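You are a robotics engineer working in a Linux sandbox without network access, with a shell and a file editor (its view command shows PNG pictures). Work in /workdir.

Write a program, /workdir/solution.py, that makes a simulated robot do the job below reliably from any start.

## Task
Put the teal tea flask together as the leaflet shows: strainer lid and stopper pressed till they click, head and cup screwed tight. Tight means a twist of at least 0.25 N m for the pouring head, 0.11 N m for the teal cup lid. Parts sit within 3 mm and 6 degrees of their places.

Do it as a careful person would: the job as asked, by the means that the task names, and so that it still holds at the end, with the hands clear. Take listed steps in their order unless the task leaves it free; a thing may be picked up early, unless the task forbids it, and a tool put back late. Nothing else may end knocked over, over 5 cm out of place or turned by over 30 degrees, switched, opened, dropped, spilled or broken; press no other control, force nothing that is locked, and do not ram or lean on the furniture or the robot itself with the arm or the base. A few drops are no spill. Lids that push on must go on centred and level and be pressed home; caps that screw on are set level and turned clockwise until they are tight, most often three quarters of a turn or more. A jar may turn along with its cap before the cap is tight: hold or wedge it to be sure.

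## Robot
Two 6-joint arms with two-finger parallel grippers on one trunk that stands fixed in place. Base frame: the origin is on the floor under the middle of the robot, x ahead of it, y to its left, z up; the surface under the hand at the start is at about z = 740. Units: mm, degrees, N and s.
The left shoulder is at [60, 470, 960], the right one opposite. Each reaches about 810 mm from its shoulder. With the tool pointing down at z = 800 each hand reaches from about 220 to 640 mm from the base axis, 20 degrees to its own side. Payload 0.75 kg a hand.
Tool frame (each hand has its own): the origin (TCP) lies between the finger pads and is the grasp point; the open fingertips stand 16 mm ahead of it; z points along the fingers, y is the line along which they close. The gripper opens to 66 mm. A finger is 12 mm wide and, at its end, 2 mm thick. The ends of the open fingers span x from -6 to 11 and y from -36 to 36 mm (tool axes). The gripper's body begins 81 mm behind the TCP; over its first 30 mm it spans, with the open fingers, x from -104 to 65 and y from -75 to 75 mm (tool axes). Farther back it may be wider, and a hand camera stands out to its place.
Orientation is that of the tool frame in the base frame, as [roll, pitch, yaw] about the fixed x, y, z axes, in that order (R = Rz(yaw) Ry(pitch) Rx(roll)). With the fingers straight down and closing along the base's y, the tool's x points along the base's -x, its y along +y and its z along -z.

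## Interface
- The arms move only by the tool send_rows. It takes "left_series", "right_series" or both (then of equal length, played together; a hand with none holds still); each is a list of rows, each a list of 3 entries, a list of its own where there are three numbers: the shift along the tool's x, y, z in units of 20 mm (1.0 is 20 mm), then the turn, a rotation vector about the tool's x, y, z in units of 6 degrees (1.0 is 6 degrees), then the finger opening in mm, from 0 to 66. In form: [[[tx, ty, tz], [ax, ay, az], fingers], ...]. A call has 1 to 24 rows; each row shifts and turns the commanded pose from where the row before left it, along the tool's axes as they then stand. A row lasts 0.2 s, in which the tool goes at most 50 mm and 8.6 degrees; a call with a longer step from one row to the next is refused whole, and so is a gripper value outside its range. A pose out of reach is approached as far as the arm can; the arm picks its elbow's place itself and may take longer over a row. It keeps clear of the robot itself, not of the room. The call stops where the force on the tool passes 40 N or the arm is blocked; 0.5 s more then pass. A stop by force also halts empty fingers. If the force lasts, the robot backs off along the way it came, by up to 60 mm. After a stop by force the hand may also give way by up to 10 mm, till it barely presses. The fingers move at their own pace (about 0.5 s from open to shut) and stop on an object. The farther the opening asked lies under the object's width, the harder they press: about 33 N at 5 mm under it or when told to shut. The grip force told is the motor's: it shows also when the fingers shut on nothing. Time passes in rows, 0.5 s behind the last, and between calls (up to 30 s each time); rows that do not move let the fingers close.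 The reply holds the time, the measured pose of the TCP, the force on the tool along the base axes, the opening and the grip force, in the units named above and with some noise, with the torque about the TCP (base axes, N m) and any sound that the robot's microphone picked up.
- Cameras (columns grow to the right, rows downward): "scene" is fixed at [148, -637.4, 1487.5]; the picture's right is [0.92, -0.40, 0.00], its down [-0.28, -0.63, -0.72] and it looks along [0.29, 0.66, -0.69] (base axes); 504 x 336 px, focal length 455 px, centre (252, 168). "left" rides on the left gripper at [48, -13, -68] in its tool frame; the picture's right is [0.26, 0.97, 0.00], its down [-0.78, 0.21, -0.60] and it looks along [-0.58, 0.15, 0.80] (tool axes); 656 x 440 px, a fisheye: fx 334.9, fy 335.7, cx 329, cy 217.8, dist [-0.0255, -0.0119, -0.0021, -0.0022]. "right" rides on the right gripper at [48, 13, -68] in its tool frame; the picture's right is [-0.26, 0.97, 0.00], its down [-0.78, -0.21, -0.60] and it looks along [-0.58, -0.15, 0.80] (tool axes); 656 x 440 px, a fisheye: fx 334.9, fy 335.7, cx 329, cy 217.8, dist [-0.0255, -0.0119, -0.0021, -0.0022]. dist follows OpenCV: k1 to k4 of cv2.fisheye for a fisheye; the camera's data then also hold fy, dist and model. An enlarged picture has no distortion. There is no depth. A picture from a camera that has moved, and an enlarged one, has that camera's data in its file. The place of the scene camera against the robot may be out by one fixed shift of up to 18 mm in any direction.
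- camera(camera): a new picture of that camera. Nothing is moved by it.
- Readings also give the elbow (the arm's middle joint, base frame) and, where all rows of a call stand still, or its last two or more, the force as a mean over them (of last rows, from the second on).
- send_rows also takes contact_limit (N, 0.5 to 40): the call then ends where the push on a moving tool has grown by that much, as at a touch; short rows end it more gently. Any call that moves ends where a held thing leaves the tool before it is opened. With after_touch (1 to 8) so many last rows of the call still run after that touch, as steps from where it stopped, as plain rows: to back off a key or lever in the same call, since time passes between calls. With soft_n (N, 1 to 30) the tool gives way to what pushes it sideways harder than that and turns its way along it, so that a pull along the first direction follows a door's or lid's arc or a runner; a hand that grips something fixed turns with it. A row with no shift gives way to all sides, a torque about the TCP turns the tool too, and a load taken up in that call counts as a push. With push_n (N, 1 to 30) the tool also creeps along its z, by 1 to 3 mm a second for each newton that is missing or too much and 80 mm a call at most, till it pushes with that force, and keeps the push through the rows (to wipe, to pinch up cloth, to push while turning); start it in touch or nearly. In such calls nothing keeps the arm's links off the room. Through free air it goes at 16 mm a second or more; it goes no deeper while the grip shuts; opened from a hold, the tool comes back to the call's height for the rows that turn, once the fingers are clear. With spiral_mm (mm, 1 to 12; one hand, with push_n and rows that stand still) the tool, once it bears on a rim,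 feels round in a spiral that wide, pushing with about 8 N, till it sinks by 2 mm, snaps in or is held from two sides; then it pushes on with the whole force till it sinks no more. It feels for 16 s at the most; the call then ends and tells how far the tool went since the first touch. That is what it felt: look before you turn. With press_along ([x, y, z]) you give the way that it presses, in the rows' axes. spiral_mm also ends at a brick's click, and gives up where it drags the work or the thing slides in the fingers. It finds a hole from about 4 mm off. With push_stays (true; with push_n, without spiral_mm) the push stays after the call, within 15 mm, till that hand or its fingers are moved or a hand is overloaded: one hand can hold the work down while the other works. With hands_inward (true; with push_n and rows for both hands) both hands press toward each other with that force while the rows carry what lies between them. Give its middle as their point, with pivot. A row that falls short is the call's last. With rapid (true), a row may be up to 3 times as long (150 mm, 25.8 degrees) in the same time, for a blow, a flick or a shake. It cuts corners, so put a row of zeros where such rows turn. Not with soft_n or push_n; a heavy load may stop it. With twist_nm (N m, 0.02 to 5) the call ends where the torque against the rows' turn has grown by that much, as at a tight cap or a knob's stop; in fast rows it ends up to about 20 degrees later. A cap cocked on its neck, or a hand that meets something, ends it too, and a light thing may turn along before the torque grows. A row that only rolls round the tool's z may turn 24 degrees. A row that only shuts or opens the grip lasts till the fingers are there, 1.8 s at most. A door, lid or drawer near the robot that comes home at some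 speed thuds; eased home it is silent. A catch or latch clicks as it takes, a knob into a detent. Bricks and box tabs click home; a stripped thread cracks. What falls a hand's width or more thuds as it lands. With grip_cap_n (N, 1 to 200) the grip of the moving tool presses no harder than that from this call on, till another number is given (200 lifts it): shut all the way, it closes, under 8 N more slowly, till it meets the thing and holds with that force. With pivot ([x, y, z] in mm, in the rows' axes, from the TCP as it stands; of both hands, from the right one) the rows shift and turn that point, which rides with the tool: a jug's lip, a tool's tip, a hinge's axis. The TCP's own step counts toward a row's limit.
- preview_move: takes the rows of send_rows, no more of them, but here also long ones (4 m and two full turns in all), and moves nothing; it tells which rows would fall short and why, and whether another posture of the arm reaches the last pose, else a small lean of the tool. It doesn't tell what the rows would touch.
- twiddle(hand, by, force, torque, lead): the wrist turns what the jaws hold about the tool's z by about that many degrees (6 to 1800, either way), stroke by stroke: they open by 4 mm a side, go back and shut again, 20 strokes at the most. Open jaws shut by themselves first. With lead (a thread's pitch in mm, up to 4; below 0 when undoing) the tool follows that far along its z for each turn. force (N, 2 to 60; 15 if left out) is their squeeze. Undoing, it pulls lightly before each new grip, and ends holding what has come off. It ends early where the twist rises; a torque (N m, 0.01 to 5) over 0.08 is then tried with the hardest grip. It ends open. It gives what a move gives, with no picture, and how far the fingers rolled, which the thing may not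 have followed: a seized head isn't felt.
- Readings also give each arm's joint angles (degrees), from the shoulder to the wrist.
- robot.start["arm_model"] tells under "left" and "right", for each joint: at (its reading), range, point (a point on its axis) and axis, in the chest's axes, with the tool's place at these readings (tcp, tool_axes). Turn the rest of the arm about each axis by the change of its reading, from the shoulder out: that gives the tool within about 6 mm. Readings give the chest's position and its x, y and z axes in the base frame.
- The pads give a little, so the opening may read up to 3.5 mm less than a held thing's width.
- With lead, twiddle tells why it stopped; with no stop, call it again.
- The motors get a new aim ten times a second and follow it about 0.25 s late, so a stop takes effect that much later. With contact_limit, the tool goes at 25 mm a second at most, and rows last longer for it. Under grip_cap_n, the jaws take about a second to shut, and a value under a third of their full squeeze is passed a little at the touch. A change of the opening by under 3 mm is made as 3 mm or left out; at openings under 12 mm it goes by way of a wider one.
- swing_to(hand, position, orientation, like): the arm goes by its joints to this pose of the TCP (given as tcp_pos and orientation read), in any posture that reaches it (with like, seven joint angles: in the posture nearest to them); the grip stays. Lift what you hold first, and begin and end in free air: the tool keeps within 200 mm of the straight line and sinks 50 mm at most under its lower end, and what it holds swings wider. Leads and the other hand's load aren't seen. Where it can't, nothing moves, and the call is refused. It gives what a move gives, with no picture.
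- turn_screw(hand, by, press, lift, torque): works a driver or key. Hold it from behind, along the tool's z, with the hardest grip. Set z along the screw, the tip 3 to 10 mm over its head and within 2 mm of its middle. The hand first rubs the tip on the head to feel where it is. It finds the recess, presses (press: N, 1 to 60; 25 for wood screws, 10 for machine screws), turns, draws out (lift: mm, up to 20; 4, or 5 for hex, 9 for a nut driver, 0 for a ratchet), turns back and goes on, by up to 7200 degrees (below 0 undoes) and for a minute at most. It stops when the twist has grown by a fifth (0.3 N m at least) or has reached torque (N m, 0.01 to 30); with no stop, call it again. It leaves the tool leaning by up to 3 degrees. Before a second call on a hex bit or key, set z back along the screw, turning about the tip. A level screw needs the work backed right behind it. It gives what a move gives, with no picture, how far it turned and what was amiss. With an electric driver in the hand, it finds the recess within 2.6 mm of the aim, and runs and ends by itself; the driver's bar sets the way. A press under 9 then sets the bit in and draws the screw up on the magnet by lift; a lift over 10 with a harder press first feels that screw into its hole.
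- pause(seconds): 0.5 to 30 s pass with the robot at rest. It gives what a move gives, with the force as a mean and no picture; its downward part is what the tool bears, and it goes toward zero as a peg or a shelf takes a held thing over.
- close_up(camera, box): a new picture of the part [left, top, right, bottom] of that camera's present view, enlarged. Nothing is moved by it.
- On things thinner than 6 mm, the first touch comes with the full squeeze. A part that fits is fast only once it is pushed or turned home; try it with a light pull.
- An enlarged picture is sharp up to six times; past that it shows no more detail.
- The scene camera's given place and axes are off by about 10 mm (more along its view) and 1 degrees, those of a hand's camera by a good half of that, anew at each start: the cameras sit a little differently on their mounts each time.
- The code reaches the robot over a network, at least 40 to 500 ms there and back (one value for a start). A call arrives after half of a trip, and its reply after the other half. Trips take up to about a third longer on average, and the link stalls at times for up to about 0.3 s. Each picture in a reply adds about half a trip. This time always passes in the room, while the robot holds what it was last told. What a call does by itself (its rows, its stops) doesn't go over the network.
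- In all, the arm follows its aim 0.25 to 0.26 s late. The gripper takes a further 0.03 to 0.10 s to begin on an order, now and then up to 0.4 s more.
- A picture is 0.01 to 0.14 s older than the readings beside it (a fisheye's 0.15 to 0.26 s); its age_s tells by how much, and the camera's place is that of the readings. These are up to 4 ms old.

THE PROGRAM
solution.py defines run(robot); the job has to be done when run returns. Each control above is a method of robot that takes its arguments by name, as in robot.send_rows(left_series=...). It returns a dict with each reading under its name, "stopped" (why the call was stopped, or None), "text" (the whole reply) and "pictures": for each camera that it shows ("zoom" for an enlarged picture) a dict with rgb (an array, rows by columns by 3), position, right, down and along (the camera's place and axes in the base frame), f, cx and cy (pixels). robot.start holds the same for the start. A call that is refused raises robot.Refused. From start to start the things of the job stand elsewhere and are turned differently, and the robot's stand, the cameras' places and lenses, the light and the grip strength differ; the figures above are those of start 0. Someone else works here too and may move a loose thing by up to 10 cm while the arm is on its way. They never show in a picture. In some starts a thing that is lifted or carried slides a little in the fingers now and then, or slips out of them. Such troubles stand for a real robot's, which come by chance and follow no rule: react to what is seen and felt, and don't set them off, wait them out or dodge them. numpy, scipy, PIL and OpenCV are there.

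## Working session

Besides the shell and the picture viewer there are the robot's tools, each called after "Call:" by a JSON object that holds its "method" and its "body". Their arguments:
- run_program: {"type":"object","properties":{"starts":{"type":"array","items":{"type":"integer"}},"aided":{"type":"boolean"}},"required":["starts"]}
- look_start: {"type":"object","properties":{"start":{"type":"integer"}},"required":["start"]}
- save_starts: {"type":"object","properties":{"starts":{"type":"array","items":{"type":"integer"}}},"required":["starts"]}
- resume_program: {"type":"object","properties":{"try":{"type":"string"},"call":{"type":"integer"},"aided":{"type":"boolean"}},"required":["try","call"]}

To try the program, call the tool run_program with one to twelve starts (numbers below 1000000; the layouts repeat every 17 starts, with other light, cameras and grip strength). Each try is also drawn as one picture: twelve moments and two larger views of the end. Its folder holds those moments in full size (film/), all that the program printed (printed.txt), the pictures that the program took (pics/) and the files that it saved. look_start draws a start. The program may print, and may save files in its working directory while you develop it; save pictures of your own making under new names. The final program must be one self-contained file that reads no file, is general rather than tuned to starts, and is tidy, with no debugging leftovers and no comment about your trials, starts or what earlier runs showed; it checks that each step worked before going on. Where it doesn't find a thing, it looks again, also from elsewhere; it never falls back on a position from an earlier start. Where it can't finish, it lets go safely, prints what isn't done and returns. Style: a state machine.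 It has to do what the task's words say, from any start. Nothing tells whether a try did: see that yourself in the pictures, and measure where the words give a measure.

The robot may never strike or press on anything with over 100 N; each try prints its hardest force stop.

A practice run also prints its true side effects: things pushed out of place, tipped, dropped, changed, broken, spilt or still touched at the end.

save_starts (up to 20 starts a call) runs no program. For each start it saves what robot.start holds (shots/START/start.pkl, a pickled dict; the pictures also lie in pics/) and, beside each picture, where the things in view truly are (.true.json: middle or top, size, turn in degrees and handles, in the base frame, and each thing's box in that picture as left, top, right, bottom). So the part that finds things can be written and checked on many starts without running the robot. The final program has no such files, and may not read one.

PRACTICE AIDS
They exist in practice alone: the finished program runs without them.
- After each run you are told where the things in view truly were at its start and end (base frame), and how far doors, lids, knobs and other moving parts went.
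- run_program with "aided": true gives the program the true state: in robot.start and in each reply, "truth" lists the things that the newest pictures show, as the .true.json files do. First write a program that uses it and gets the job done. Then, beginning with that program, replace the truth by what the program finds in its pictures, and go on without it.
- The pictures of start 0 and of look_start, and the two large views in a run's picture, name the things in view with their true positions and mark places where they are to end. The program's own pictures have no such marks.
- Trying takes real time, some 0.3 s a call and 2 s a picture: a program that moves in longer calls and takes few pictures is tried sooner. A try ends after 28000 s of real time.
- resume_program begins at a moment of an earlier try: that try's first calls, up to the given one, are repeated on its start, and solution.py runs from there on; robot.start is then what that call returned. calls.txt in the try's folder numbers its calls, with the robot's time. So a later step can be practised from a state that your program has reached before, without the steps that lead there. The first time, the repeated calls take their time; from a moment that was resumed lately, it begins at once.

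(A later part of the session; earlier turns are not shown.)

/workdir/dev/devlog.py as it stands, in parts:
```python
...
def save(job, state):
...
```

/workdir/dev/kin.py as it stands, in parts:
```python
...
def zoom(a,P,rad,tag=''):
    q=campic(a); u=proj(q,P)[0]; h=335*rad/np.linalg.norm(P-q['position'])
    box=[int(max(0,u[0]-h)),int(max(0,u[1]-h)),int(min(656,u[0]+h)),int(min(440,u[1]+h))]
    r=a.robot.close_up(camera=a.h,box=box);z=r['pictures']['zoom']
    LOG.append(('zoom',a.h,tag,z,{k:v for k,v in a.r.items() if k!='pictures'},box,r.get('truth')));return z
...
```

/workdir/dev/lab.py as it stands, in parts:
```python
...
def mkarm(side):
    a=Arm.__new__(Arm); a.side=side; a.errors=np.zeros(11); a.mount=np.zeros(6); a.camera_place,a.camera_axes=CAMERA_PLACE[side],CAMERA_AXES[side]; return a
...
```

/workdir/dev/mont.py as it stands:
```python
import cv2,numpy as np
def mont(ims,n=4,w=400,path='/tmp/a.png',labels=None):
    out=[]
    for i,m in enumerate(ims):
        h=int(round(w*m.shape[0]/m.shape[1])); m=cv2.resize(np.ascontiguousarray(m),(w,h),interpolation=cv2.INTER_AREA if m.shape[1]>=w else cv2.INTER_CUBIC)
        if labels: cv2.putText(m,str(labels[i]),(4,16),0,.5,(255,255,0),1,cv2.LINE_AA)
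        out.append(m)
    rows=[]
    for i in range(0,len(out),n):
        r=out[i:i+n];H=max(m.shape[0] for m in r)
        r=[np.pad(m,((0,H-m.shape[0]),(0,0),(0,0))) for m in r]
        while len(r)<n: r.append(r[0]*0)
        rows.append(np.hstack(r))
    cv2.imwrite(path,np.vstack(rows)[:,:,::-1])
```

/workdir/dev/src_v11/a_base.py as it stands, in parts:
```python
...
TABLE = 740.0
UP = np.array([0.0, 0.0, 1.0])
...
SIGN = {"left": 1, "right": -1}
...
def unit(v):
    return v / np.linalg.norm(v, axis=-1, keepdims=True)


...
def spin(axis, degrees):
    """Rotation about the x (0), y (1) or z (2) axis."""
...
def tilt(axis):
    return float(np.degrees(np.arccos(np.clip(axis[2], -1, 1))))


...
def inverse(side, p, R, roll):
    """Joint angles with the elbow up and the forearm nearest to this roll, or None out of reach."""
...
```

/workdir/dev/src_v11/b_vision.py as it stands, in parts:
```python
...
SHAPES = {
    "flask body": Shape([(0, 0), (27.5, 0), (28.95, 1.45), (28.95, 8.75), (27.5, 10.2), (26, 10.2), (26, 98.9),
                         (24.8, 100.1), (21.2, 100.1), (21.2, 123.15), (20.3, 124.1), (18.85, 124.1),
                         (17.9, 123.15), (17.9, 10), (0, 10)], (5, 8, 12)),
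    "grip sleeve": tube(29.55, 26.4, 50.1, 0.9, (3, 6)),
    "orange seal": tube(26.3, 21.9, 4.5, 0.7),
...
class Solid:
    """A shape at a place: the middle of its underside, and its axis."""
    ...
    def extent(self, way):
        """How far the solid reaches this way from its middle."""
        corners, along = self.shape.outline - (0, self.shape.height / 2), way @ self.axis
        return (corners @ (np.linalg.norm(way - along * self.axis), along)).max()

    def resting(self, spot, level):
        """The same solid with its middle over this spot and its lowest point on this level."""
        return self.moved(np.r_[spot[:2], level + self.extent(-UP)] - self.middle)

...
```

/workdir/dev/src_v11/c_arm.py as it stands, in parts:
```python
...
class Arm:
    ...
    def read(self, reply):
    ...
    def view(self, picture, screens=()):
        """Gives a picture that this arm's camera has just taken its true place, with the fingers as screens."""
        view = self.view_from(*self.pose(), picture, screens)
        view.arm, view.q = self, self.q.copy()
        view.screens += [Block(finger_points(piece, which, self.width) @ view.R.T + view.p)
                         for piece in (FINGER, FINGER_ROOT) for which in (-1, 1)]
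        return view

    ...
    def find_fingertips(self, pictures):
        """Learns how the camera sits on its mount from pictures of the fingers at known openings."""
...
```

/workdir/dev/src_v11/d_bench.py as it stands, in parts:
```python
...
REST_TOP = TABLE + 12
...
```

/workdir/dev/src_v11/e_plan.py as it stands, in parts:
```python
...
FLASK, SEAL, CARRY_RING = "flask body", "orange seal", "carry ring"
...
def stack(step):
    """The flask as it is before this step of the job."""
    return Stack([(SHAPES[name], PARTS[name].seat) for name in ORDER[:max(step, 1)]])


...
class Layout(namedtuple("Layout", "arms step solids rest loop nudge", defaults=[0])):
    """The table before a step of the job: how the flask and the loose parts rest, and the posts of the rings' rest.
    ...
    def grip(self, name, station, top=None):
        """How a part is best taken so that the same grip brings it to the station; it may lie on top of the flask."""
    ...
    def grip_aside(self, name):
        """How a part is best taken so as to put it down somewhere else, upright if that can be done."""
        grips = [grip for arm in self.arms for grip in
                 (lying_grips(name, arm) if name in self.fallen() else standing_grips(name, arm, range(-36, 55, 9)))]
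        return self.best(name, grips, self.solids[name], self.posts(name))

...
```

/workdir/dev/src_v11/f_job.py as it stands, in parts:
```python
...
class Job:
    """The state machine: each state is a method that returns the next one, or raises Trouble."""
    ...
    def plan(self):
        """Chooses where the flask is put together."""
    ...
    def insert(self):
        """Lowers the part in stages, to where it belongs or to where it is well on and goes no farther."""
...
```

```bash
cd /workdir
python3 - <<'E'
from PIL import Image, ImageDraw
ims=[]
for s in [150,151,152,153,154,155,156,157,159]:
    im=Image.open(f'runs/070_start{s}/film.png').convert('RGB').crop((20,600,620,1000))
    ImageDraw.Draw(im).text((5,5),str(s),fill='white')
    ims.append(im)
W=Image.new('RGB',(1800,1200))
for i,im in enumerate(ims): W.paste(im,((i%3)*600,(i//3)*400))
W.save('/tmp/ends.png')
E
ls runs/070_start158/pics | grep png | tr '\n' ' '; cat dev/show.py; cat dev/lab.py; cat dev/expS.py
```

```text
000_left.png 000_right.png 000_scene.png 003_zoom.png 006_zoom.png 009_zoom.png 012_zoom.png 017_left.png 020_left.png 024_left.png 027_left.png 033_right.png 037_right.png 041_right.png 044_right.png 051_zoom.png 054_zoom.png 059_zoom.png 065_zoom.png 072_zoom.png 078_zoom.png 080_zoom.png 092_zoom.png 093_zoom.png 097_zoom.png 098_zoom.png 103_zoom.png 117_zoom.png 125_zoom.png 128_zoom.png 147_left.png 151_left.png 154_left.png 157_left.png 163_right.png 166_right.png 169_right.png 173_right.png 180_zoom.png 193_left.png 197_left.png 200_left.png 203_left.png 208_right.png 212_right.png 215_right.png 218_right.png 228_left.png 231_left.png 234_left.png 238_left.png 243_right.png 246_right.png 249_right.png 252_right.png 259_left.png 262_left.png 265_left.png 270_right.png 274_right.png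 277_right.png 284_zoom.png 297_left.png 300_left.png 303_left.png 306_left.png 311_right.png 314_right.png 318_right.png 321_right.png 331_left.png 334_left.png 337_left.png 340_left.png 345_right.png 349_right.png 352_right.png 355_right.png 362_zoom.png 374_left.png 377_left.png 381_left.png 384_left.png 389_right.png 392_right.png 395_right.png 398_right.png 404_left.png 407_left.png 410_left.png 415_right.png 418_right.png 421_right.png import sys,glob,cv2
sys.path.insert(0,'/workdir/dev')
from mont import mont
d=sorted(glob.glob('/workdir/runs/*'+sys.argv[1]))[-1]
ids=[]
for a in sys.argv[2].split(','):
    lo,_,hi=a.partition('-'); ids+=range(int(lo),int(hi or lo)+1)
fs=[f for f in (f'{d}/s{i:03d}.jpg' for i in ids) if glob.glob(f)]
n=int(sys.argv[3]) if len(sys.argv)>3 else 6
ims=[]
for f in fs:
    m=cv2.imread(f)[:,:,::-1]; S=max(m.shape[:2]); ims.append(cv2.copyMakeBorder(m,0,S-m.shape[0],0,S-m.shape[1],cv2.BORDER_CONSTANT))
mont(ims,n,min(656,int(sys.argv[4]) if len(sys.argv)>4 else 1800//n))
"""offline helper: from lab import *; V=views('024_start3'); view,solid=mk(V[i])"""
import sys,glob,pickle,types,time,os
_src=''.join(open(f).read() for f in sorted(glob.glob('/workdir/src/[a-x]_*.py')))
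exec(compile(_src,'src','exec'))
np.set_printoptions(linewidth=220, suppress=True, precision=2)
CAMERA_PLACE = {side: np.array([47.5, -12.5 * sign, -67.25]) for side, sign in SIGN.items()}
CAMERA_AXES = {side: Rotation.from_matrix([[0.2567 * sign, 0.9665, 0], [-0.7751, 0.206 * sign, -0.5973], [-0.5773, 0.1531 * sign, 0.802]]).as_matrix() for side, sign in SIGN.items()}
def log(*a): pass
def shot(*a): pass
def keep(*a): pass
sys.path.insert(0,'/workdir/dev')
from mont import mont
def views(run): return pickle.load(open(sorted(glob.glob('/workdir/runs/*'+run))[-1]+'/views.pkl','rb'))
def pic(V,n): return [v for v in V if v['n']==n and 'dist' not in v['pic']][0]
def mkarm(side):
    a=Arm.__new__(Arm); a.side=side; a.errors=np.zeros(11); a.mount=np.zeros(6); a.camera_place,a.camera_axes=CAMERA_PLACE[side],CAMERA_AXES[side]; return a
def mk(v,arm=None):
    a=arm or mkarm(v['side']); a.errors=v['errors']; a.mount=v['mount']; a.q=v['q']; a.width=v['width']
    if 'cam' in v: a.camera_place,a.camera_axes=v['cam']
    p=dict(v['pic']); p['rgb']=cv2.imdecode(p['rgb'],1); w=v['what']
    shape=SHAPES[w] if isinstance(w,str) else Stack([(SHAPES[n],h) for n,h in w])
    s=Solid(shape,v['foot'],v['axis']); s.score=v['score']
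    return a.view(p),s
def draw(view,solids,label=''):
    im=np.ascontiguousarray(view.picture['rgb']).copy()
    for s in solids:
        pts=visible_contour(view,s,2)[0]
        for u in view.project(pts) if len(pts) else (): cv2.circle(im,(int(round(u[0])),int(round(u[1]))),1,(255,255,0),-1)
    cv2.putText(im,label,(4,24),0,.7,(0,255,0),2,cv2.LINE_AA)
    S=max(im.shape[:2]); return cv2.copyMakeBorder(im,0,S-im.shape[0],0,S-im.shape[1],cv2.BORDER_CONSTANT)


RESUME = ["054_start207:179"]
def HACK(job, state):
    adv = Job.advance
    def advance(self):
        nxt = adv(self)
        if self.step <= 3: return nxt
        print("step made good"); self.clear_hands()
    Job.advance = advance
```

View /tmp/ends.png

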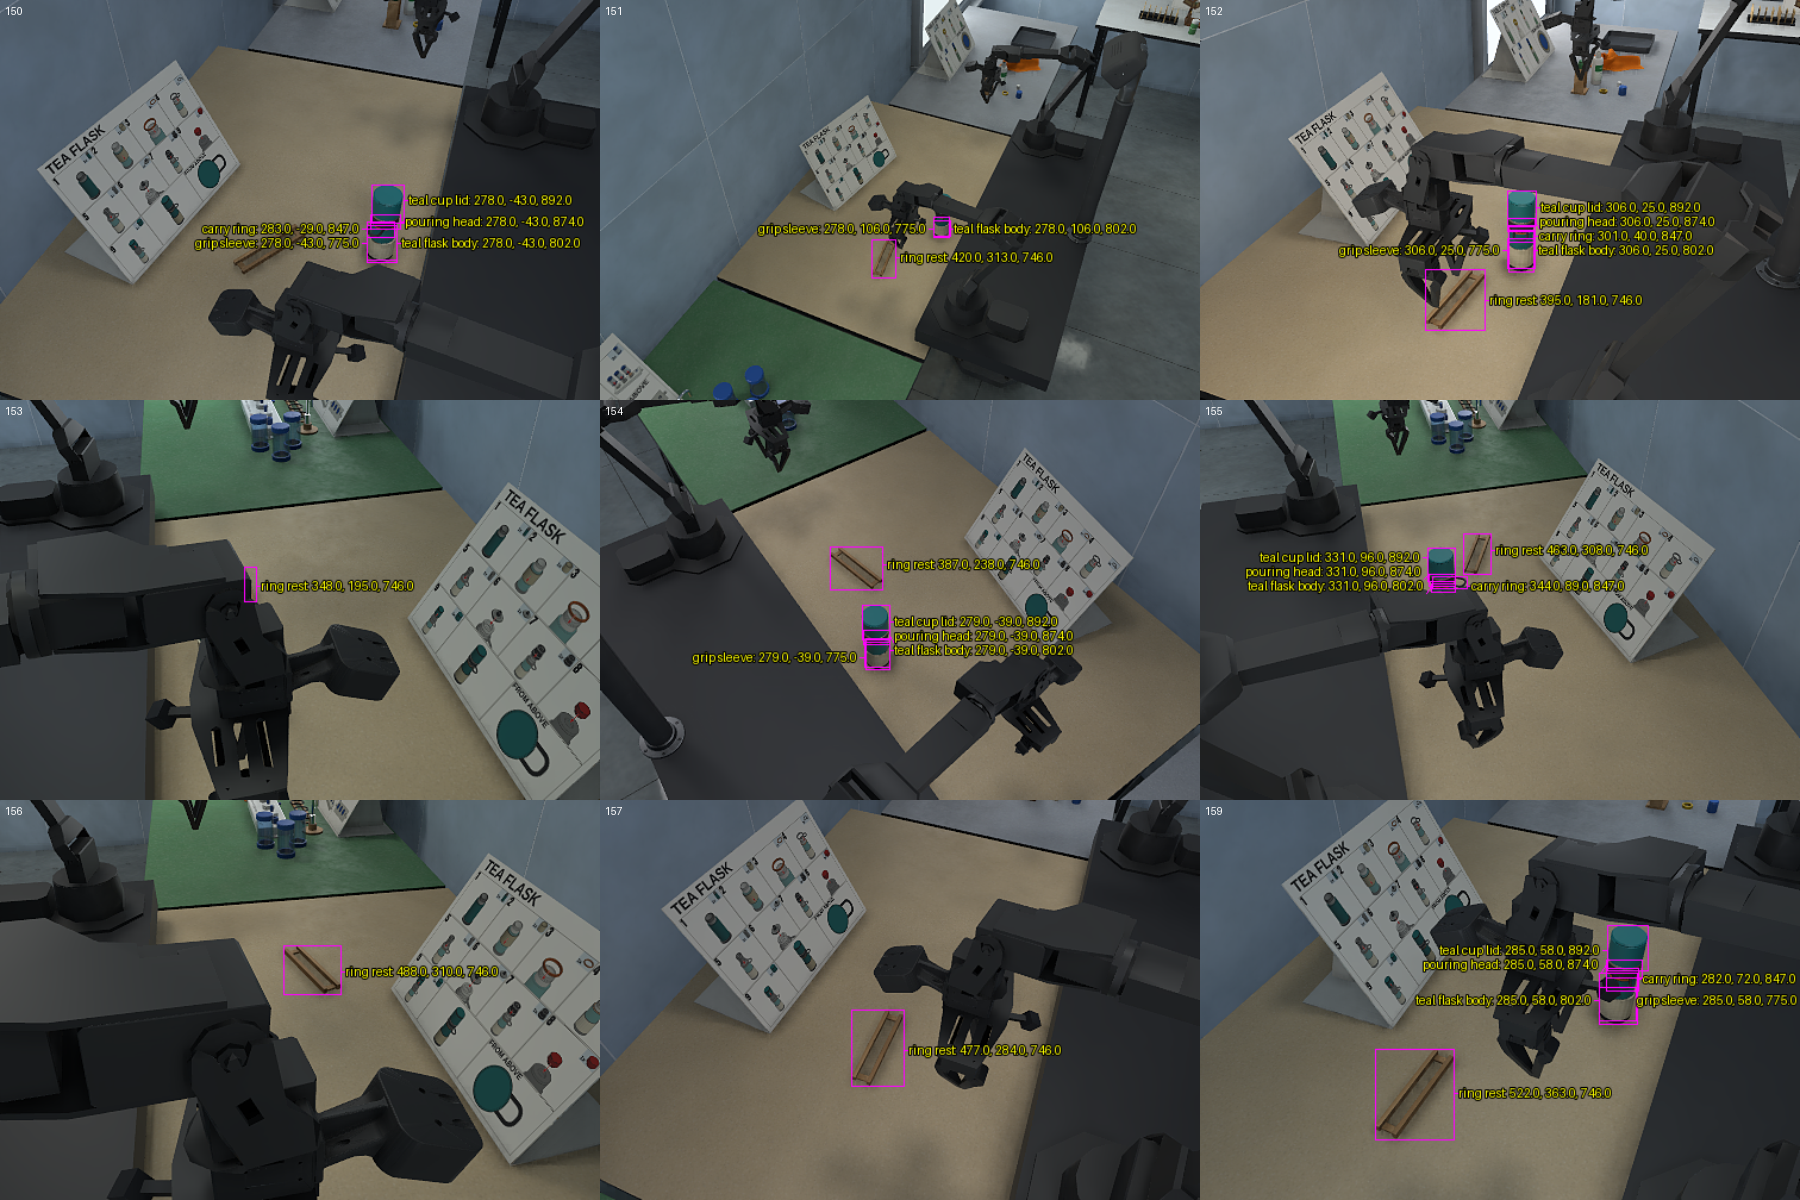

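```bash
cd /workdir && python3 - <<'E'
from PIL import Image, ImageDraw
import json,numpy as np,glob
d='runs/070_start158/pics/'
names=['147_left','151_left','154_left','157_left','163_right','166_right','169_right','173_right','228_left','231_left','234_left','238_left']
W=Image.new('RGB',(656*3,440*4))
for i,n in enumerate(names):
    im=Image.open(d+n+'.png').convert('RGB'); ImageDraw.Draw(im).text((5,5),n,fill='yellow')
    W.paste(im,((i%3)*656,(i//3)*440))
W.save('/tmp/a.png')
print(open(d+'147_left.json').read()[:800])
E
```

```text
{"position": [375.2, 451.1, 1135.4], "right": [0.9009, 0.4341, 0.0003], "down": [0.3939, -0.8178, 0.4197], "along": [0.1824, -0.378, -0.9076], "f": 334.9, "cx": 329.0, "cy": 217.8, "fy": 335.7, "dist": [-0.0255, -0.0119, -0.0021, -0.0022], "model": "fisheye", "age_s": 0.227}
```

View /tmp/a.png

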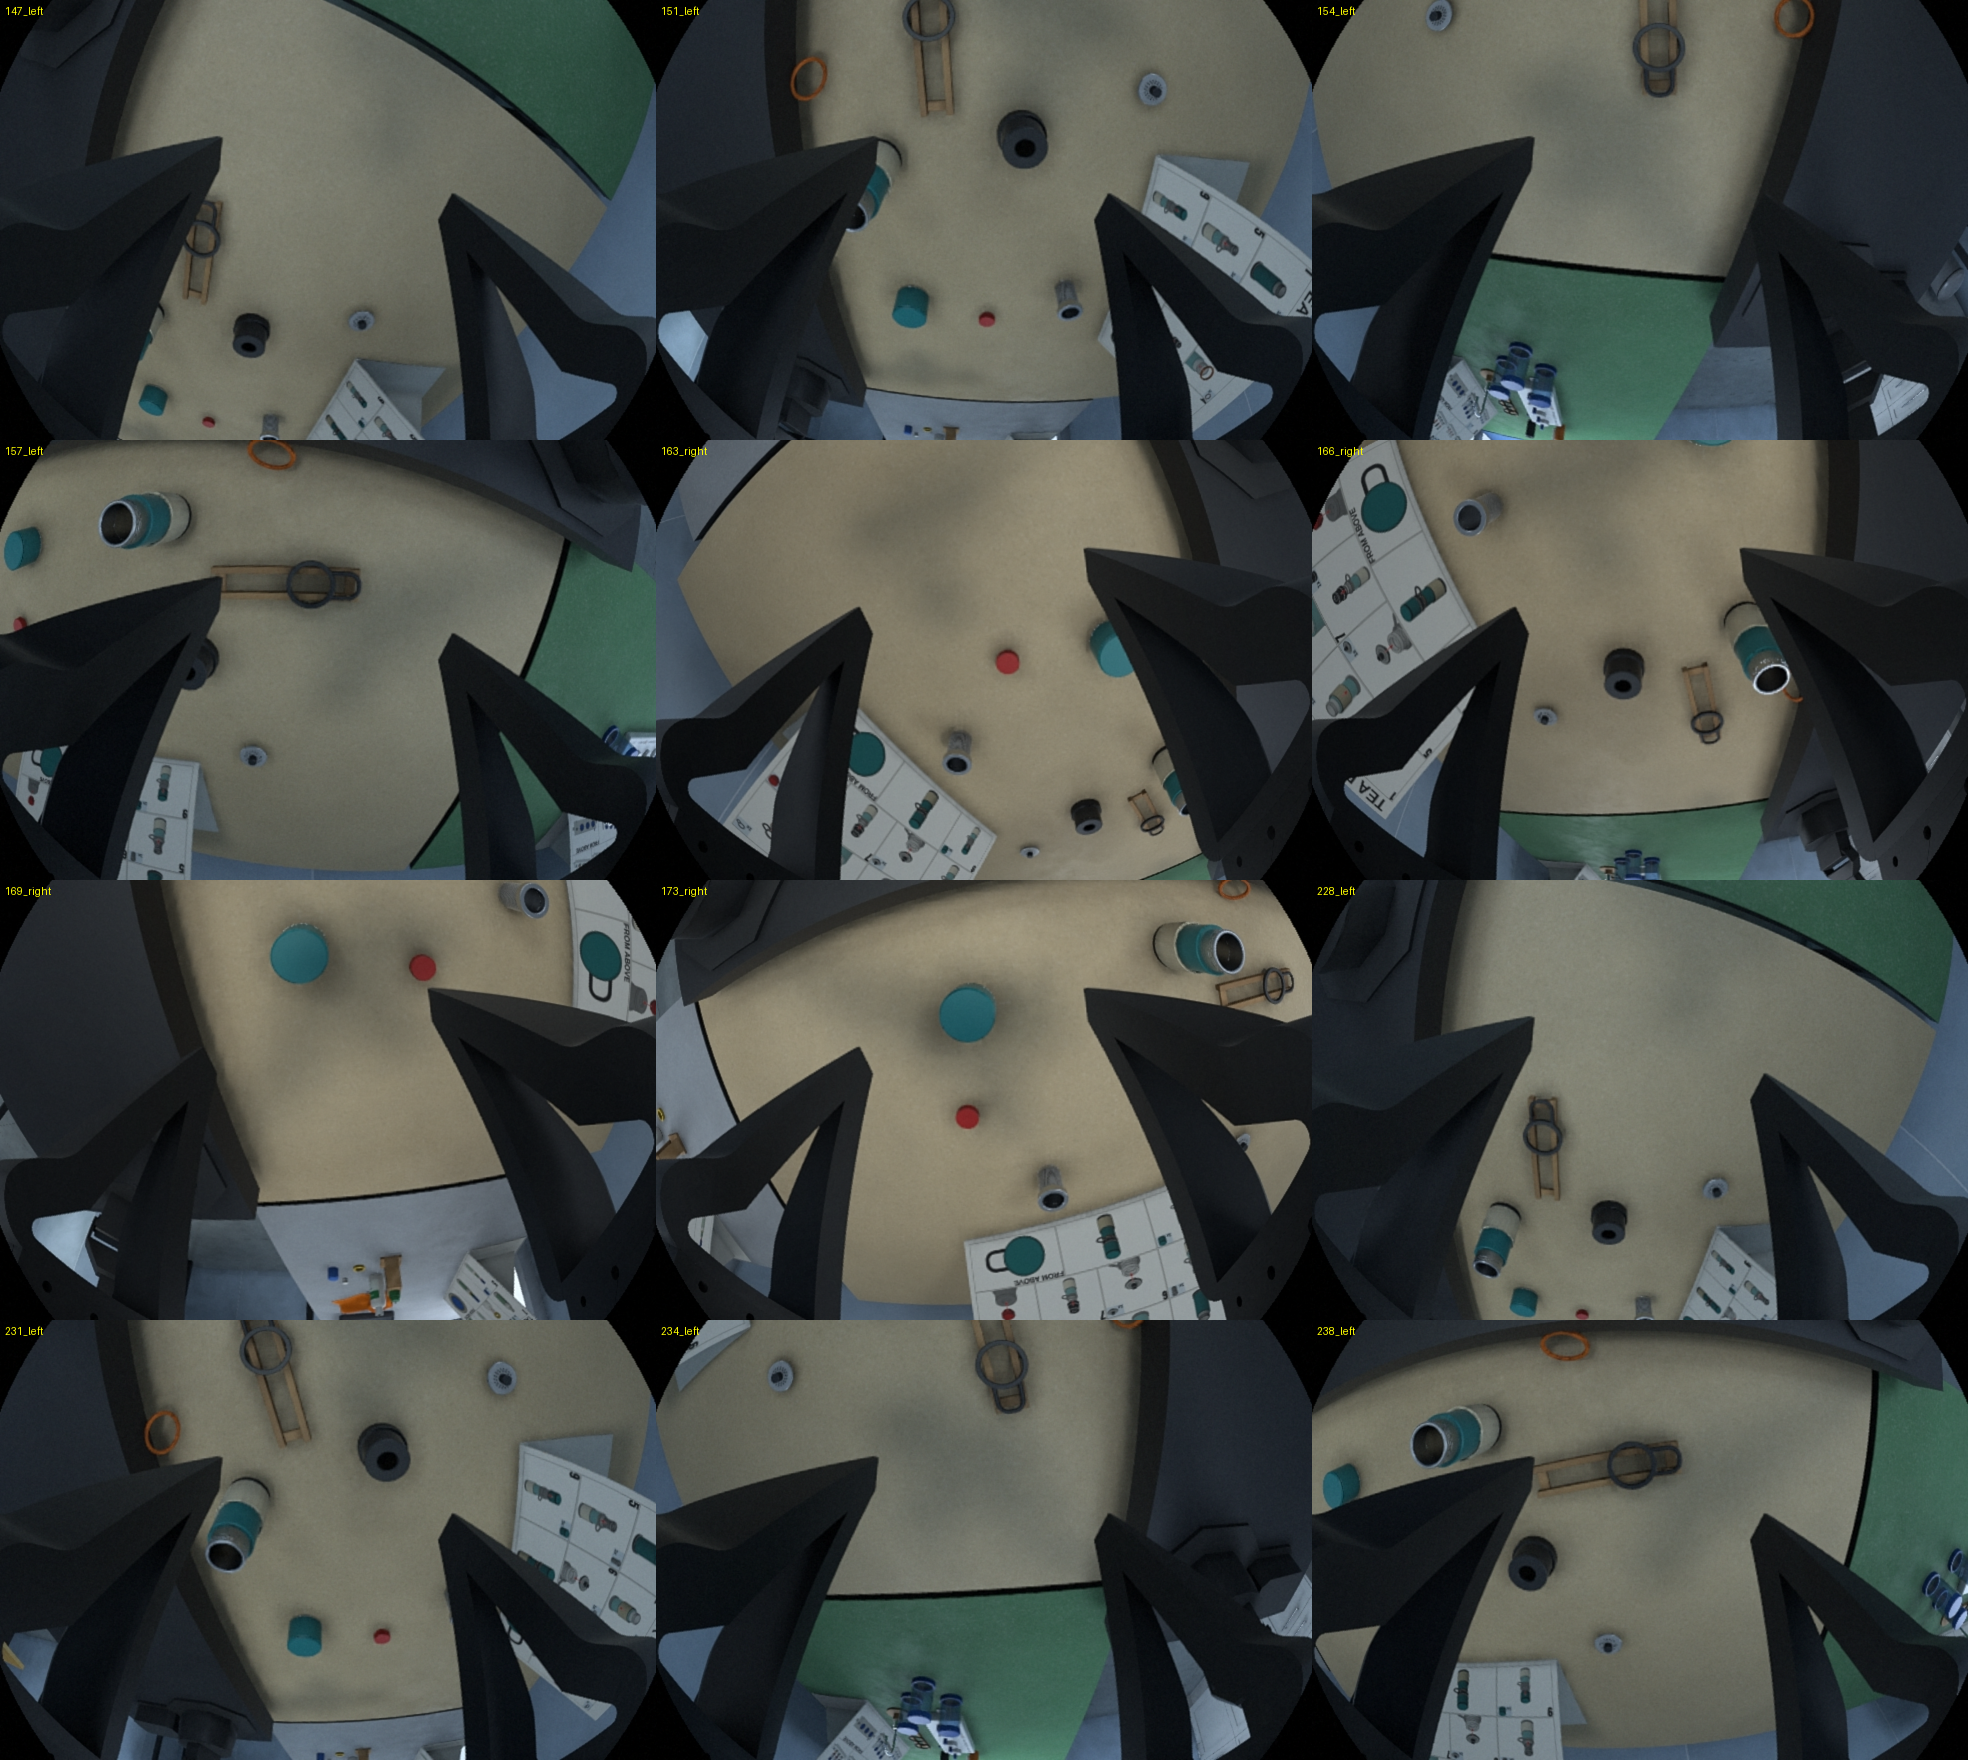

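```bash
cd /workdir && sed -n 828,866p solution.py; cat dev/devlog.py; cat dev/build.py; cat dev/expT.py
```

```text
    return [spin(2, yaw) @ spin(1, angle) @ UP for angle in angles for yaw in range(0, 360, 20 if angle < 180 else 360)]


def near_field(view):
    """The spots of the table that a whole picture shows from near enough, and the table's colour in it."""
    near = FIELD[view.inside(view.project(FIELD), -20) & (np.linalg.norm(FIELD - view.eye, axis=1) < 540)]
    return near, np.median(view.colours(near[view.shows(near) & (near[:, 0] < 620)]), 0)


def likely_places(views, name):
    """The few places at which a patch of this part's colour stands out from the table in most views."""
    shape, counts = SHAPES[name], 0
    points = FINE_FIELD.reshape(-1, 3) + min(shape.radius, shape.height / 2) * UP
    for view in views:
        shown = view.shows(points) & (np.linalg.norm(points - view.eye, axis=1) < 600)
        counts += np.float32([shown & (colour_miss(view.colours(points) - near_field(view)[1], name) < 2.5), shown])
    share = (counts[0] / (counts[1] + 1)).reshape(FINE_FIELD.shape[:2])
    salience, places = cv2.blur(share, (7, 7)) - cv2.blur(share, (21, 21)), []
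    for _ in range(5):
        places.append(FINE_FIELD[np.unravel_index(salience.argmax(), salience.shape)])
        salience[np.linalg.norm(FINE_FIELD - places[-1], axis=2) < 45] = -1
    return places


def detect(view, name, shape, axes=(UP,), raised=0, place=None):
    """Solids in a whole picture, or at one place, with this shape, one of these axes and this part's colour."""
    paint, (near, table_colour) = np.add(PAINT[name][0], (0, raised)), near_field(view)
    upright, level = tilt(axes[0]) == 0, REST_TOP if name in RINGS else TABLE
    height = paint[1] if upright else shape.radius
    patch = np.array([[x, y, level - TABLE + height] for x in range(-39, 40, 3) for y in range(-39, 40, 3)])
    spots = near if place is None else [place] * int(view.inside(view.project(place))[0])
    rough = [search(view, Solid(shape, spot, axis).resting(spot, level), 30 if place is None else 18, 0.025)
             for spot in spots if (colour_miss(view.colours(spot + patch) - table_colour, name) < 2.5).sum() > 10
             for axis in axes]

    def likeness(solid):
        miss = np.inf
        for radius, height in [paint] if upright else (shape.outline + np.roll(shape.outline, 1, 0)) / 2:
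            points = solid.at(height) + radius * CIRCLE @ solid.frame.T


# ---- development helpers
import time as _time
np.set_printoptions(linewidth=220, suppress=True, precision=2)
_LOG = open("log.txt", "w"); _N = [0]; _T0 = _time.time()
def log(*a):
    print("%4.0f" % (_time.time() - _T0), *[round(float(x), 2) if isinstance(x, (float, np.floating)) else x for x in a], file=_LOG, flush=True)
def sounds(arm):
    return [l for l in arm.reply["text"].splitlines() if "sound" in l.lower() or "click" in l.lower() or "hear" in l.lower()]
def shot(view, solids, label=""):
    im = np.ascontiguousarray(view.picture["rgb"]).copy()
    for s in solids:
        pts = visible_contour(view, s, 2.5)[0]
        for u in view.project(pts) if len(pts) else ():
            cv2.circle(im, (int(round(u[0])), int(round(u[1]))), 1, (255, 255, 0), -1)
    _N[0] += 1
    cv2.putText(im, "%d %s" % (_N[0], label), (4, 24), 0, .8, (0, 255, 0), 2, cv2.LINE_AA)
    cv2.imwrite("s%03d.jpg" % _N[0], im[:, :, ::-1]); log("      [pic %d]" % _N[0], label)
RESUME = None
CAMERA_PLACE = {side: np.array([47.5, -12.5 * sign, -67.25]) for side, sign in SIGN.items()}
CAMERA_AXES = {side: Rotation.from_matrix([[0.2567 * sign, 0.9665, 0], [-0.7751, 0.206 * sign, -0.5973], [-0.5773, 0.1531 * sign, 0.802]]).as_matrix() for side, sign in SIGN.items()}
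class _Calls:
    """counts the robot's calls"""
    def __init__(self, robot): self._r = robot; self.n = 0; self.start = robot.start; self.Refused = robot.Refused
    def __getattr__(self, k):
        f = getattr(self._r, k)
        def g(*a, **kw):
            self.n += 1
            return f(*a, **kw)
        return g
def save(job, state):
    import pickle, copy
    names = {id(v): k for k, v in SHAPES.items()}
    d = dict(arms=[{k: v for k, v in vars(a).items() if k not in ("robot", "reply")} for a in job.arms], marks={k: m.solid.foot for k, m in job.marks.items()}, axes={k: m.solid.axis for k, m in job.marks.items()},
             top=job.top and (job.top.foot, job.top.axis), state=state.__name__, held=job.held and (job.held.foot, job.held.axis), arm=job.arm and job.arm.side,
             plain={k: v for k, v in vars(job).items() if k not in ("robot", "arms", "marks", "pairs", "held", "arm", "top") and "Solid" not in repr(v) and "Arm" not in repr(v)})
    marks = list(dict.fromkeys(m for _, m in job.pairs))
    d["pairs"] = [(s.arm.side, s.q, s.score, s.enlarged, s.seen.foot, s.seen.axis, s.seen.shape.height, marks.index(m), m.solid.foot) for s, m in job.pairs if tilt(m.solid.axis) < 1]
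    d["live"] = {k: marks.index(m) for k, m in job.marks.items() if m in marks and tilt(m.solid.axis) < 1}
    pickle.dump(d, open("st%04d.pkl" % job.robot.n, "wb")); log("-- call", job.robot.n, state.__name__)
def restore(robot, path):
    import pickle, types
    d = pickle.load(open(path, "rb")); n = int(path[-8:-4])
    fake = types.SimpleNamespace(start={**robot.start, "pictures": {a["side"]: a["lens"] for a in d["arms"]}})
    for a in d["arms"]:
        fake.start.setdefault(a["side"] + "_joint angles", np.zeros(7))
        for k, v in (("_tcp_pos", np.zeros(3)), ("_gripper_width", 0), ("_contact_force", np.zeros(3)), ("_torque", np.zeros(3))): fake.start.setdefault(a["side"] + k, v)
    job = Job(fake); job.robot = robot; robot.n = n; vars(job).update(d["plain"]); by = {}
    for a, v in zip(job.arms, d["arms"]): a.camera_place, a.camera_axes = CAMERA_PLACE[a.side], CAMERA_AXES[a.side]; vars(a).update(v); a.robot = robot; by[a.side] = a
    job.arm = by.get(d["arm"]); job.held = d["held"] and Solid(SHAPES[job.name], *d["held"]); marks = {}; job.top = d["top"] and Solid(SHAPES[job.name], *d["top"])
    for side, q, score, enl, foot, axis, h, i, mf in d["pairs"]:
        sh = tube(20, 10, h, .5); s = Sighting.__new__(Sighting); s.arm, s.q, s.score, s.enlarged, s.seen = by[side], q, score, enl, Solid(sh, foot, axis)
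        job.pairs.append((s, marks.setdefault(i, Mark(Solid(sh, mf)))))
    for k, f in d["marks"].items():
        job.marks[k] = marks[d["live"][k]] if k in d["live"] else Mark(None)
        job.marks[k].solid = Solid(stack(job.step) if k == FLASK else SHAPES[k], f, d.get("axes", {}).get(k, UP))
    return job, getattr(job, d["state"])
KEEP = []
def keep(job, view, solid):
    import pickle
    names = {id(v): k for k, v in SHAPES.items()}
    if solid is None: solid = Solid(SHAPES[FLASK], [0, 0, 0])
    what = names.get(id(solid.shape)) or [(names[id(s)], h) for s, h in solid.shape.members]
    pic = dict(view.picture); pic["rgb"] = cv2.imencode(".jpg", pic["rgb"], [1, 97, cv2.IMWRITE_JPEG_SAMPLING_FACTOR, cv2.IMWRITE_JPEG_SAMPLING_FACTOR_444])[1]
    KEEP.append(dict(n=_N[0], what=what, pic=pic, side=view.arm.side, q=view.q, errors=view.arm.errors.copy(), mount=view.arm.mount.copy(), cam=(view.arm.camera_place, view.arm.camera_axes), width=view.arm.width,
                     foot=solid.foot, axis=solid.axis, score=solid.score, step=job.step))
    pickle.dump(KEEP, open("views.pkl", "wb"))

HACK = None
def which_state(robot):
    """RESUME = list of 'run:call'; picks the one whose time matches"""
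    best = []
    for r in RESUME:
        run, n = r.split(":"); d = "/workdir/runs/" + run
        t = [float(l.split()[1]) for l in open(d + "/calls.txt") if l.split()[0] == n][0]
        best.append((abs(t - robot.start.get("t", t)), d + "/st%04d.pkl" % int(n)))
    log("resume", min(best), robot.start.get("t")); WHICH[:] = [min(best)[1]]
    return min(best)[1]
WHICH = []
def dev_run(job, state):
    if HACK: state = HACK(job, state) or state
    while state:
        save(job, state)
        try:
            state = state()
        except Trouble as trouble:
            state = job.after(trouble)
import sys,glob
# usage: build.py [extra files...]  (dev build) | build.py final
args=sys.argv[1:]
final=args==['final']
fs=sorted(glob.glob('/workdir/src/[a-y]_*.py'))
if not final and args and args[0].startswith('upto='): fs=[f for f in fs if f.split('/')[-1][0]<=args[0][5]]; args=args[1:]
s=''.join(open(f).read() for f in fs+([] if final else args))
if final: s=''.join(l for l in s.splitlines(True) if not l.rstrip().endswith('#D'))
open('/workdir/solution.py','w').write(s.rstrip()+'\n')
compile(s,'solution.py','exec')


def HACK(job, state):
    """deliberate drops while carrying, to practise the recovery"""
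    rng = np.random.default_rng(int(abs(job.robot.start["left_tcp_pos"][0] * 10 + job.robot.start["right_tcp_pos"][1] * 1000)))
    steps = sorted(rng.choice([0, 1, 2, 3, 4, 4, 5, 6, 6, 7, 8, 8], 3, replace=False)); todo = set(steps); log("drops at", steps)
    def wrap_state(name):
        plain = getattr(Job, name)
        def state(self):
            if self.step in todo and self.held:
                todo.discard(self.step); arm = self.arm; p, R = arm.pose(); how = rng.integers(3)
                if how: self.rise(arm, TABLE + (stack(self.step).height if self.step else 60) + 50 + np.linalg.norm(self.held.foot))
                p, R = arm.pose(); way = (self.station - p) * [1, 1, 0]
                if how == 2: arm.glide(self.over(arm, p + way * rng.uniform(.2, .6), R, 0), R, step=30)
                p, R = arm.pose(); log("DROP", self.name, "how", how, self.held.carried(p, R).foot)
                arm.grip = min(arm.width + 5, OPEN)
                with suppress(Trouble): arm.glide(self.over(arm, p + 30 * unit(way) * (how > 0) + 25 * UP, R, 0), R, step=8, rest=4)
                arm.set_grip(OPEN); arm.send([], 3); self.held = None
                raise Stopped("dropped on purpose")
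            return plain(self)
        state.__name__ = name; setattr(Job, name, state)
    wrap_state("align"); wrap_state("put_down")
    adv = Job.advance
    def advance(self):
        nxt = adv(self)
        if self.step > max(steps): print("all drops made good"); self.clear_hands(); return None
        return nxt
    Job.advance = advance
```

```bash
cd /workdir && cat > dev/stand1.py <<'E'
import sys; sys.path.insert(0,'/workdir/dev')
import lab
from lab import *
arms=[mkarm(s) for s in SIGN]
P={'flask body':(272,22),'carry ring':(325,203),'leaf basket':(566,-179),'strainer lid':(591,164),'pouring head':(443,76),'red stopper':(446,-270),'cup lid':(313,-236)}
solids={n:Solid(SHAPES[n],[*p,TABLE+12*(n=='carry ring')]) for n,p in P.items()}
solids[FLASK]=Solid(stack(2),[272,22,TABLE])
seal=np.array([339,118,0.]); loop=unit(np.array([323,217,0.])-seal)
rest=[[*(seal+loop*a)[:2],21,REST_TOP+6] for a in range(-15,135,20)]
for t in (40,50,56,65,75):
  for y in (133,250,380,-100,20):
    ax=spin(1,t)@UP
    s=Solid(SHAPES[SEAL],np.zeros(3),ax); s=s.resting(np.array([172.5+s.extent(np.array([1.,0,0])),y,0]),TABLE)
    L=Layout(arms,2,{**solids,SEAL:s},rest,loop)
    out=[]
    for edge in (184,176):
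        lab.STAND_EDGE=edge
        g=L.grip(SEAL,solids[FLASK].foot); h=L.grip_aside(SEAL)
        out+=[(round(x.score),x.arm and x.arm.side,x.pitch) for x in (g,h)]
    print(t,y,s.middle,out)
E
python3 dev/stand1.py
```

```text
40 133 [193.64 133.   758.18] [(-35, 'left', 0), (-35, 'left', 0), (-24, 'left', 0), (-24, 'left', 0)]
40 250 [193.64 250.   758.18] [(-32, 'left', 0), (-32, 'left', 0), (-19, 'left', 0), (-19, 'left', 0)]
40 380 [193.64 380.   758.18] [(-29, 'left', 0), (-29, 'left', 0), (-17, 'left', 0), (-17, 'left', 0)]
40 -100 [ 193.64 -100.    758.18] [(-35, 'right', 0), (-35, 'right', 0), (-24, 'right', 0), (-24, 'right', 0)]
40 20 [193.64  20.   758.18] [(-150, None, None), (-150, None, None), (-150, None, None), (-150, None, None)]
50 133 [190.68 133.   761.14] [(-48, 'left', 0), (-48, 'left', 0), (-32, 'left', 0), (-32, 'left', 0)]
50 250 [190.68 250.   761.14] [(-48, 'left', 0), (-48, 'left', 0), (-32, 'left', 0), (-32, 'left', 0)]
50 380 [190.68 380.   761.14] [(-48, 'left', 9), (-48, 'left', 9), (-31, 'left', 0), (-31, 'left', 0)]
50 -100 [ 190.68 -100.    761.14] [(-48, 'right', 0), (-48, 'right', 0), (-32, 'right', 0), (-32, 'right', 0)]
50 20 [190.68  20.   761.14] [(-150, None, None), (-150, None, None), (-150, None, None), (-150, None, None)]
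56 133 [188.68 133.   762.67] [(-55, 'left', 0), (-55, 'left', 0), (-36, 'left', 0), (-36, 'left', 0)]
56 250 [188.68 250.   762.67] [(-55, 'left', 0), (-55, 'left', 0), (-44, 'left', 0), (-42, 'left', -9)]
56 380 [188.68 380.   762.67] [(-55, 'left', 9), (-55, 'left', 9), (-34, 'left', 0), (-34, 'left', 0)]
56 -100 [ 188.68 -100.    762.67] [(-55, 'right', 0), (-55, 'right', 0), (-36, 'right', 0), (-36, 'right', 0)]
56 20 [188.68  20.   762.67] [(-150, None, None), (-150, None, None), (-150, None, None), (-150, None, None)]Traceback (most recent call last):
  File "/workdir/dev/stand1.py", line 18, in <module>
    g=L.grip(SEAL,solids[FLASK].foot); h=L.grip_aside(SEAL)
                                         ~~~~~~~~~~~~^^^^^^
  File "src", line 1134, in grip_aside
  File "src", line 1054, in lying_grips
KeyError: 'orange seal'
```

```bash
cd /workdir && cat > dev/replay.py <<'E'
"""offline replay of a final run's pictures: job=make(run); views=load(job,run,ids)"""
import sys,json; sys.path.insert(0,'/workdir/dev')
import lab
from lab import *
def rd(run,name):
    f=glob.glob(f'/workdir/runs/{run}/pics/{name}*.png')[0]; p=json.load(open(f[:-4]+'.json'))
    p={k:np.array(v) if isinstance(v,list) else v for k,v in p.items()}; p['rgb']=cv2.imread(f)[:,:,::-1].copy(); return p,f.split('_')[-1][:-4]
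def put(arm,p,width=66):
    R=Rotation.from_matrix(np.array([p[k] for k in ('right','down','along')]).T@arm.camera_axes).as_matrix()
    arm.q=inverse(arm.side,p['position']-R@arm.camera_place,R,0); arm.width=width
def make(run):
    job=Job.__new__(Job); job.arms=[mkarm(s) for s in SIGN]
    vars(job).update(marks={},pairs=[],station=None,rest=[],loop=None,step=0,troubles=0,errands=0,fastened=False,doubtful=set(),errand=None,held=None,top=None)
    z=sorted(glob.glob(f'/workdir/runs/{run}/pics/*zoom.png'))[:4]
    for a,fs in zip(job.arms,(z[:2],z[2:])):
        print(a.find_fingertips([(rd(run,f.split('/')[-1][:3])[0],w) for f,w in zip(fs,(30,66))]),a.mount)
    return job
def load(job,run,ids):
    out=[]
    for i in ids:
        p,side=rd(run,'%03d'%i); a=job.arms[side=='right']; put(a,p); out.append(a.view(p))
    return out
def survey(job,run,*batches):
    it=iter(batches); job.look_round=lambda l: load(job,run,next(it,()))
    try: return job.survey()
    except Trouble as t: print('Trouble',t)
def show(job): 
    for n,m in job.marks.items(): print('  ',n,m.solid.middle,m.solid.axis,round(tilt(m.solid.axis)),sum(mm is m for _,mm in job.pairs))
E
cat > dev/stand2.py <<'E'
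from replay import *
run='070_start158'; job=make(run)
survey(job,run,[17,20,24,27,33,37,41,44]); show(job); job.plan()
job.step=2; job.doubtful={SEAL}
for b in ([[147,151,154,157,163,166,169,173]],[[193,197,200,203,208,212,215,218]],[[228,231,234,238,243,246,249,252],[259,262,265,270,274,277]]):
    t=time.time(); nxt=survey(job,run,*b); print(nxt and nxt.__name__,time.time()-t); show(job)
E
cd dev && python3 stand2.py
```

```text
1.0 [-0.99 -1.73  4.66  0.    0.   -0.  ]
0.988 [-5.93  1.68 -1.   -0.   -0.01  0.01]
   orange seal [346.73 120.05 754.25] [0. 0. 1.] 0 4
   strainer lid [599.4  166.33 750.48] [0. 0. 1.] 0 4
   red stopper [ 455.07 -269.33  749.23] [0. 0. 1.] 0 3
   grip sleeve [439.97 -76.35 765.05] [0. 0. 1.] 0 4
   carry ring [333.83 204.11 755.  ] [0. 0. 1.] 0 4
   pouring head [451.33  77.9  764.12] [0. 0. 1.] 0 4
   cup lid [ 321.86 -235.23  765.5 ] [0. 0. 1.] 0 4
   leaf basket [ 576.25 -176.61  769.92] [0. 0. 1.] 0 5
   flask body [ 537.58 -292.8   802.05] [0. 0. 1.] 0 2
arrange 19.836196660995483
   carry ring [334.45 203.46 755.  ] [0. 0. 1.] 0 5
   leaf basket [ 575.29 -178.6   769.92] [0. 0. 1.] 0 5
   strainer lid [600.2  165.14 750.48] [0. 0. 1.] 0 4
   pouring head [451.76  76.92 764.12] [0. 0. 1.] 0 3
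   red stopper [ 454.51 -270.28  749.23] [0. 0. 1.] 0 3
   cup lid [ 321.44 -236.42  765.5 ] [0. 0. 1.] 0 3
   flask body [279.9   22.83 802.05] [0. 0. 1.] 0 3
   orange seal [190.71 133.08 751.51] [-0.12  0.35  0.93] 22 2
arrange 16.960528135299683
   carry ring [334.73 203.18 755.  ] [0. 0. 1.] 0 2
   leaf basket [ 575.34 -178.95  769.92] [0. 0. 1.] 0 4
   strainer lid [600.21 164.51 750.48] [0. 0. 1.] 0 3
   pouring head [451.83  76.38 764.12] [0. 0. 1.] 0 3
   red stopper [ 454.6  -270.76  749.23] [0. 0. 1.] 0 3
   cup lid [ 321.69 -236.67  765.5 ] [0. 0. 1.] 0 3
   orange seal [190.43 132.17 751.13] [-0.12  0.33  0.94] 21 2
   flask body [280.38  22.58 802.05] [0. 0. 1.] 0 2
arrange 44.87335014343262
   carry ring [334.61 202.59 755.  ] [0. 0. 1.] 0 5
   leaf basket [ 574.9  -179.57  769.92] [0. 0. 1.] 0 7
   strainer lid [600.03 164.13 750.48] [0. 0. 1.] 0 7
   pouring head [451.66  75.87 764.12] [0. 0. 1.] 0 9
   red stopper [ 454.23 -270.93  749.23] [0. 0. 1.] 0 5
   cup lid [ 321.19 -236.91  765.5 ] [0. 0. 1.] 0 5
   flask body [279.89  21.9  802.05] [0. 0. 1.] 0 7
   orange seal [188.86 132.36 752.39] [0.11 0.34 0.93] 21 2
```

```bash
cd /workdir && cat dev/ed.py; grep -n "fallen()\|def at_rest\|FALLS\|fallen_axes" src/*.py
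```

```text
a_='/workdir/src/a_base.py'; b_='/workdir/src/b_vision.py'; c='/workdir/src/c_arm.py'; d='/workdir/src/d_bench.py'; e='/workdir/src/e_plan.py'; f='/workdir/src/f_job.py'
def sub(f,a,b):
    s=open(f).read(); assert s.count(a)==1,(s.count(a),f,a); open(f,'w').write(s.replace(a,b))
def between(f,a,b,new):
    s=open(f).read(); i=s.index(a); j=s.index(b,i) if b else len(s); open(f,'w').write(s[:i]+new+s[j:])
src/d_bench.py:13:def at_rest(solid, rest):
src/d_bench.py:90:FALLS = {"flask body": (92, 180), "grip sleeve": (90,), "orange seal": (20, 40), "carry ring": (20, 40),
src/d_bench.py:107:def fallen_axes(name, propped=False):
src/d_bench.py:109:    angles = list(FALLS[name])
src/e_plan.py:207:        if name in self.fallen():
src/e_plan.py:217:                 (lying_grips(name, arm) if name in self.fallen() else standing_grips(name, arm, range(-36, 55, 9)))]
src/e_plan.py:249:        if name in self.fallen():
src/f_job.py:222:        self.note(name, *self.measure(arm, expected, 14, 3, self.others(), [UP, *fallen_axes(name)]), False)
src/f_job.py:295:            found = detect(view, name, shape) + (detect(view, name, shape, fallen_axes(name)) if name in places else [])
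src/f_job.py:297:                found += detect(view, name, shape, fallen_axes(name, True), place=place)
src/f_job.py:336:        self.station = max([layout.solids[FLASK].foot] * (FLASK not in layout.fallen()) + STATIONS, key=layout.rate)
src/f_job.py:343:        errands = layout.fallen()
src/f_job.py:365:        axes = [UP, *fallen_axes(name)] if name in self.doubtful and not self.top else ()
```

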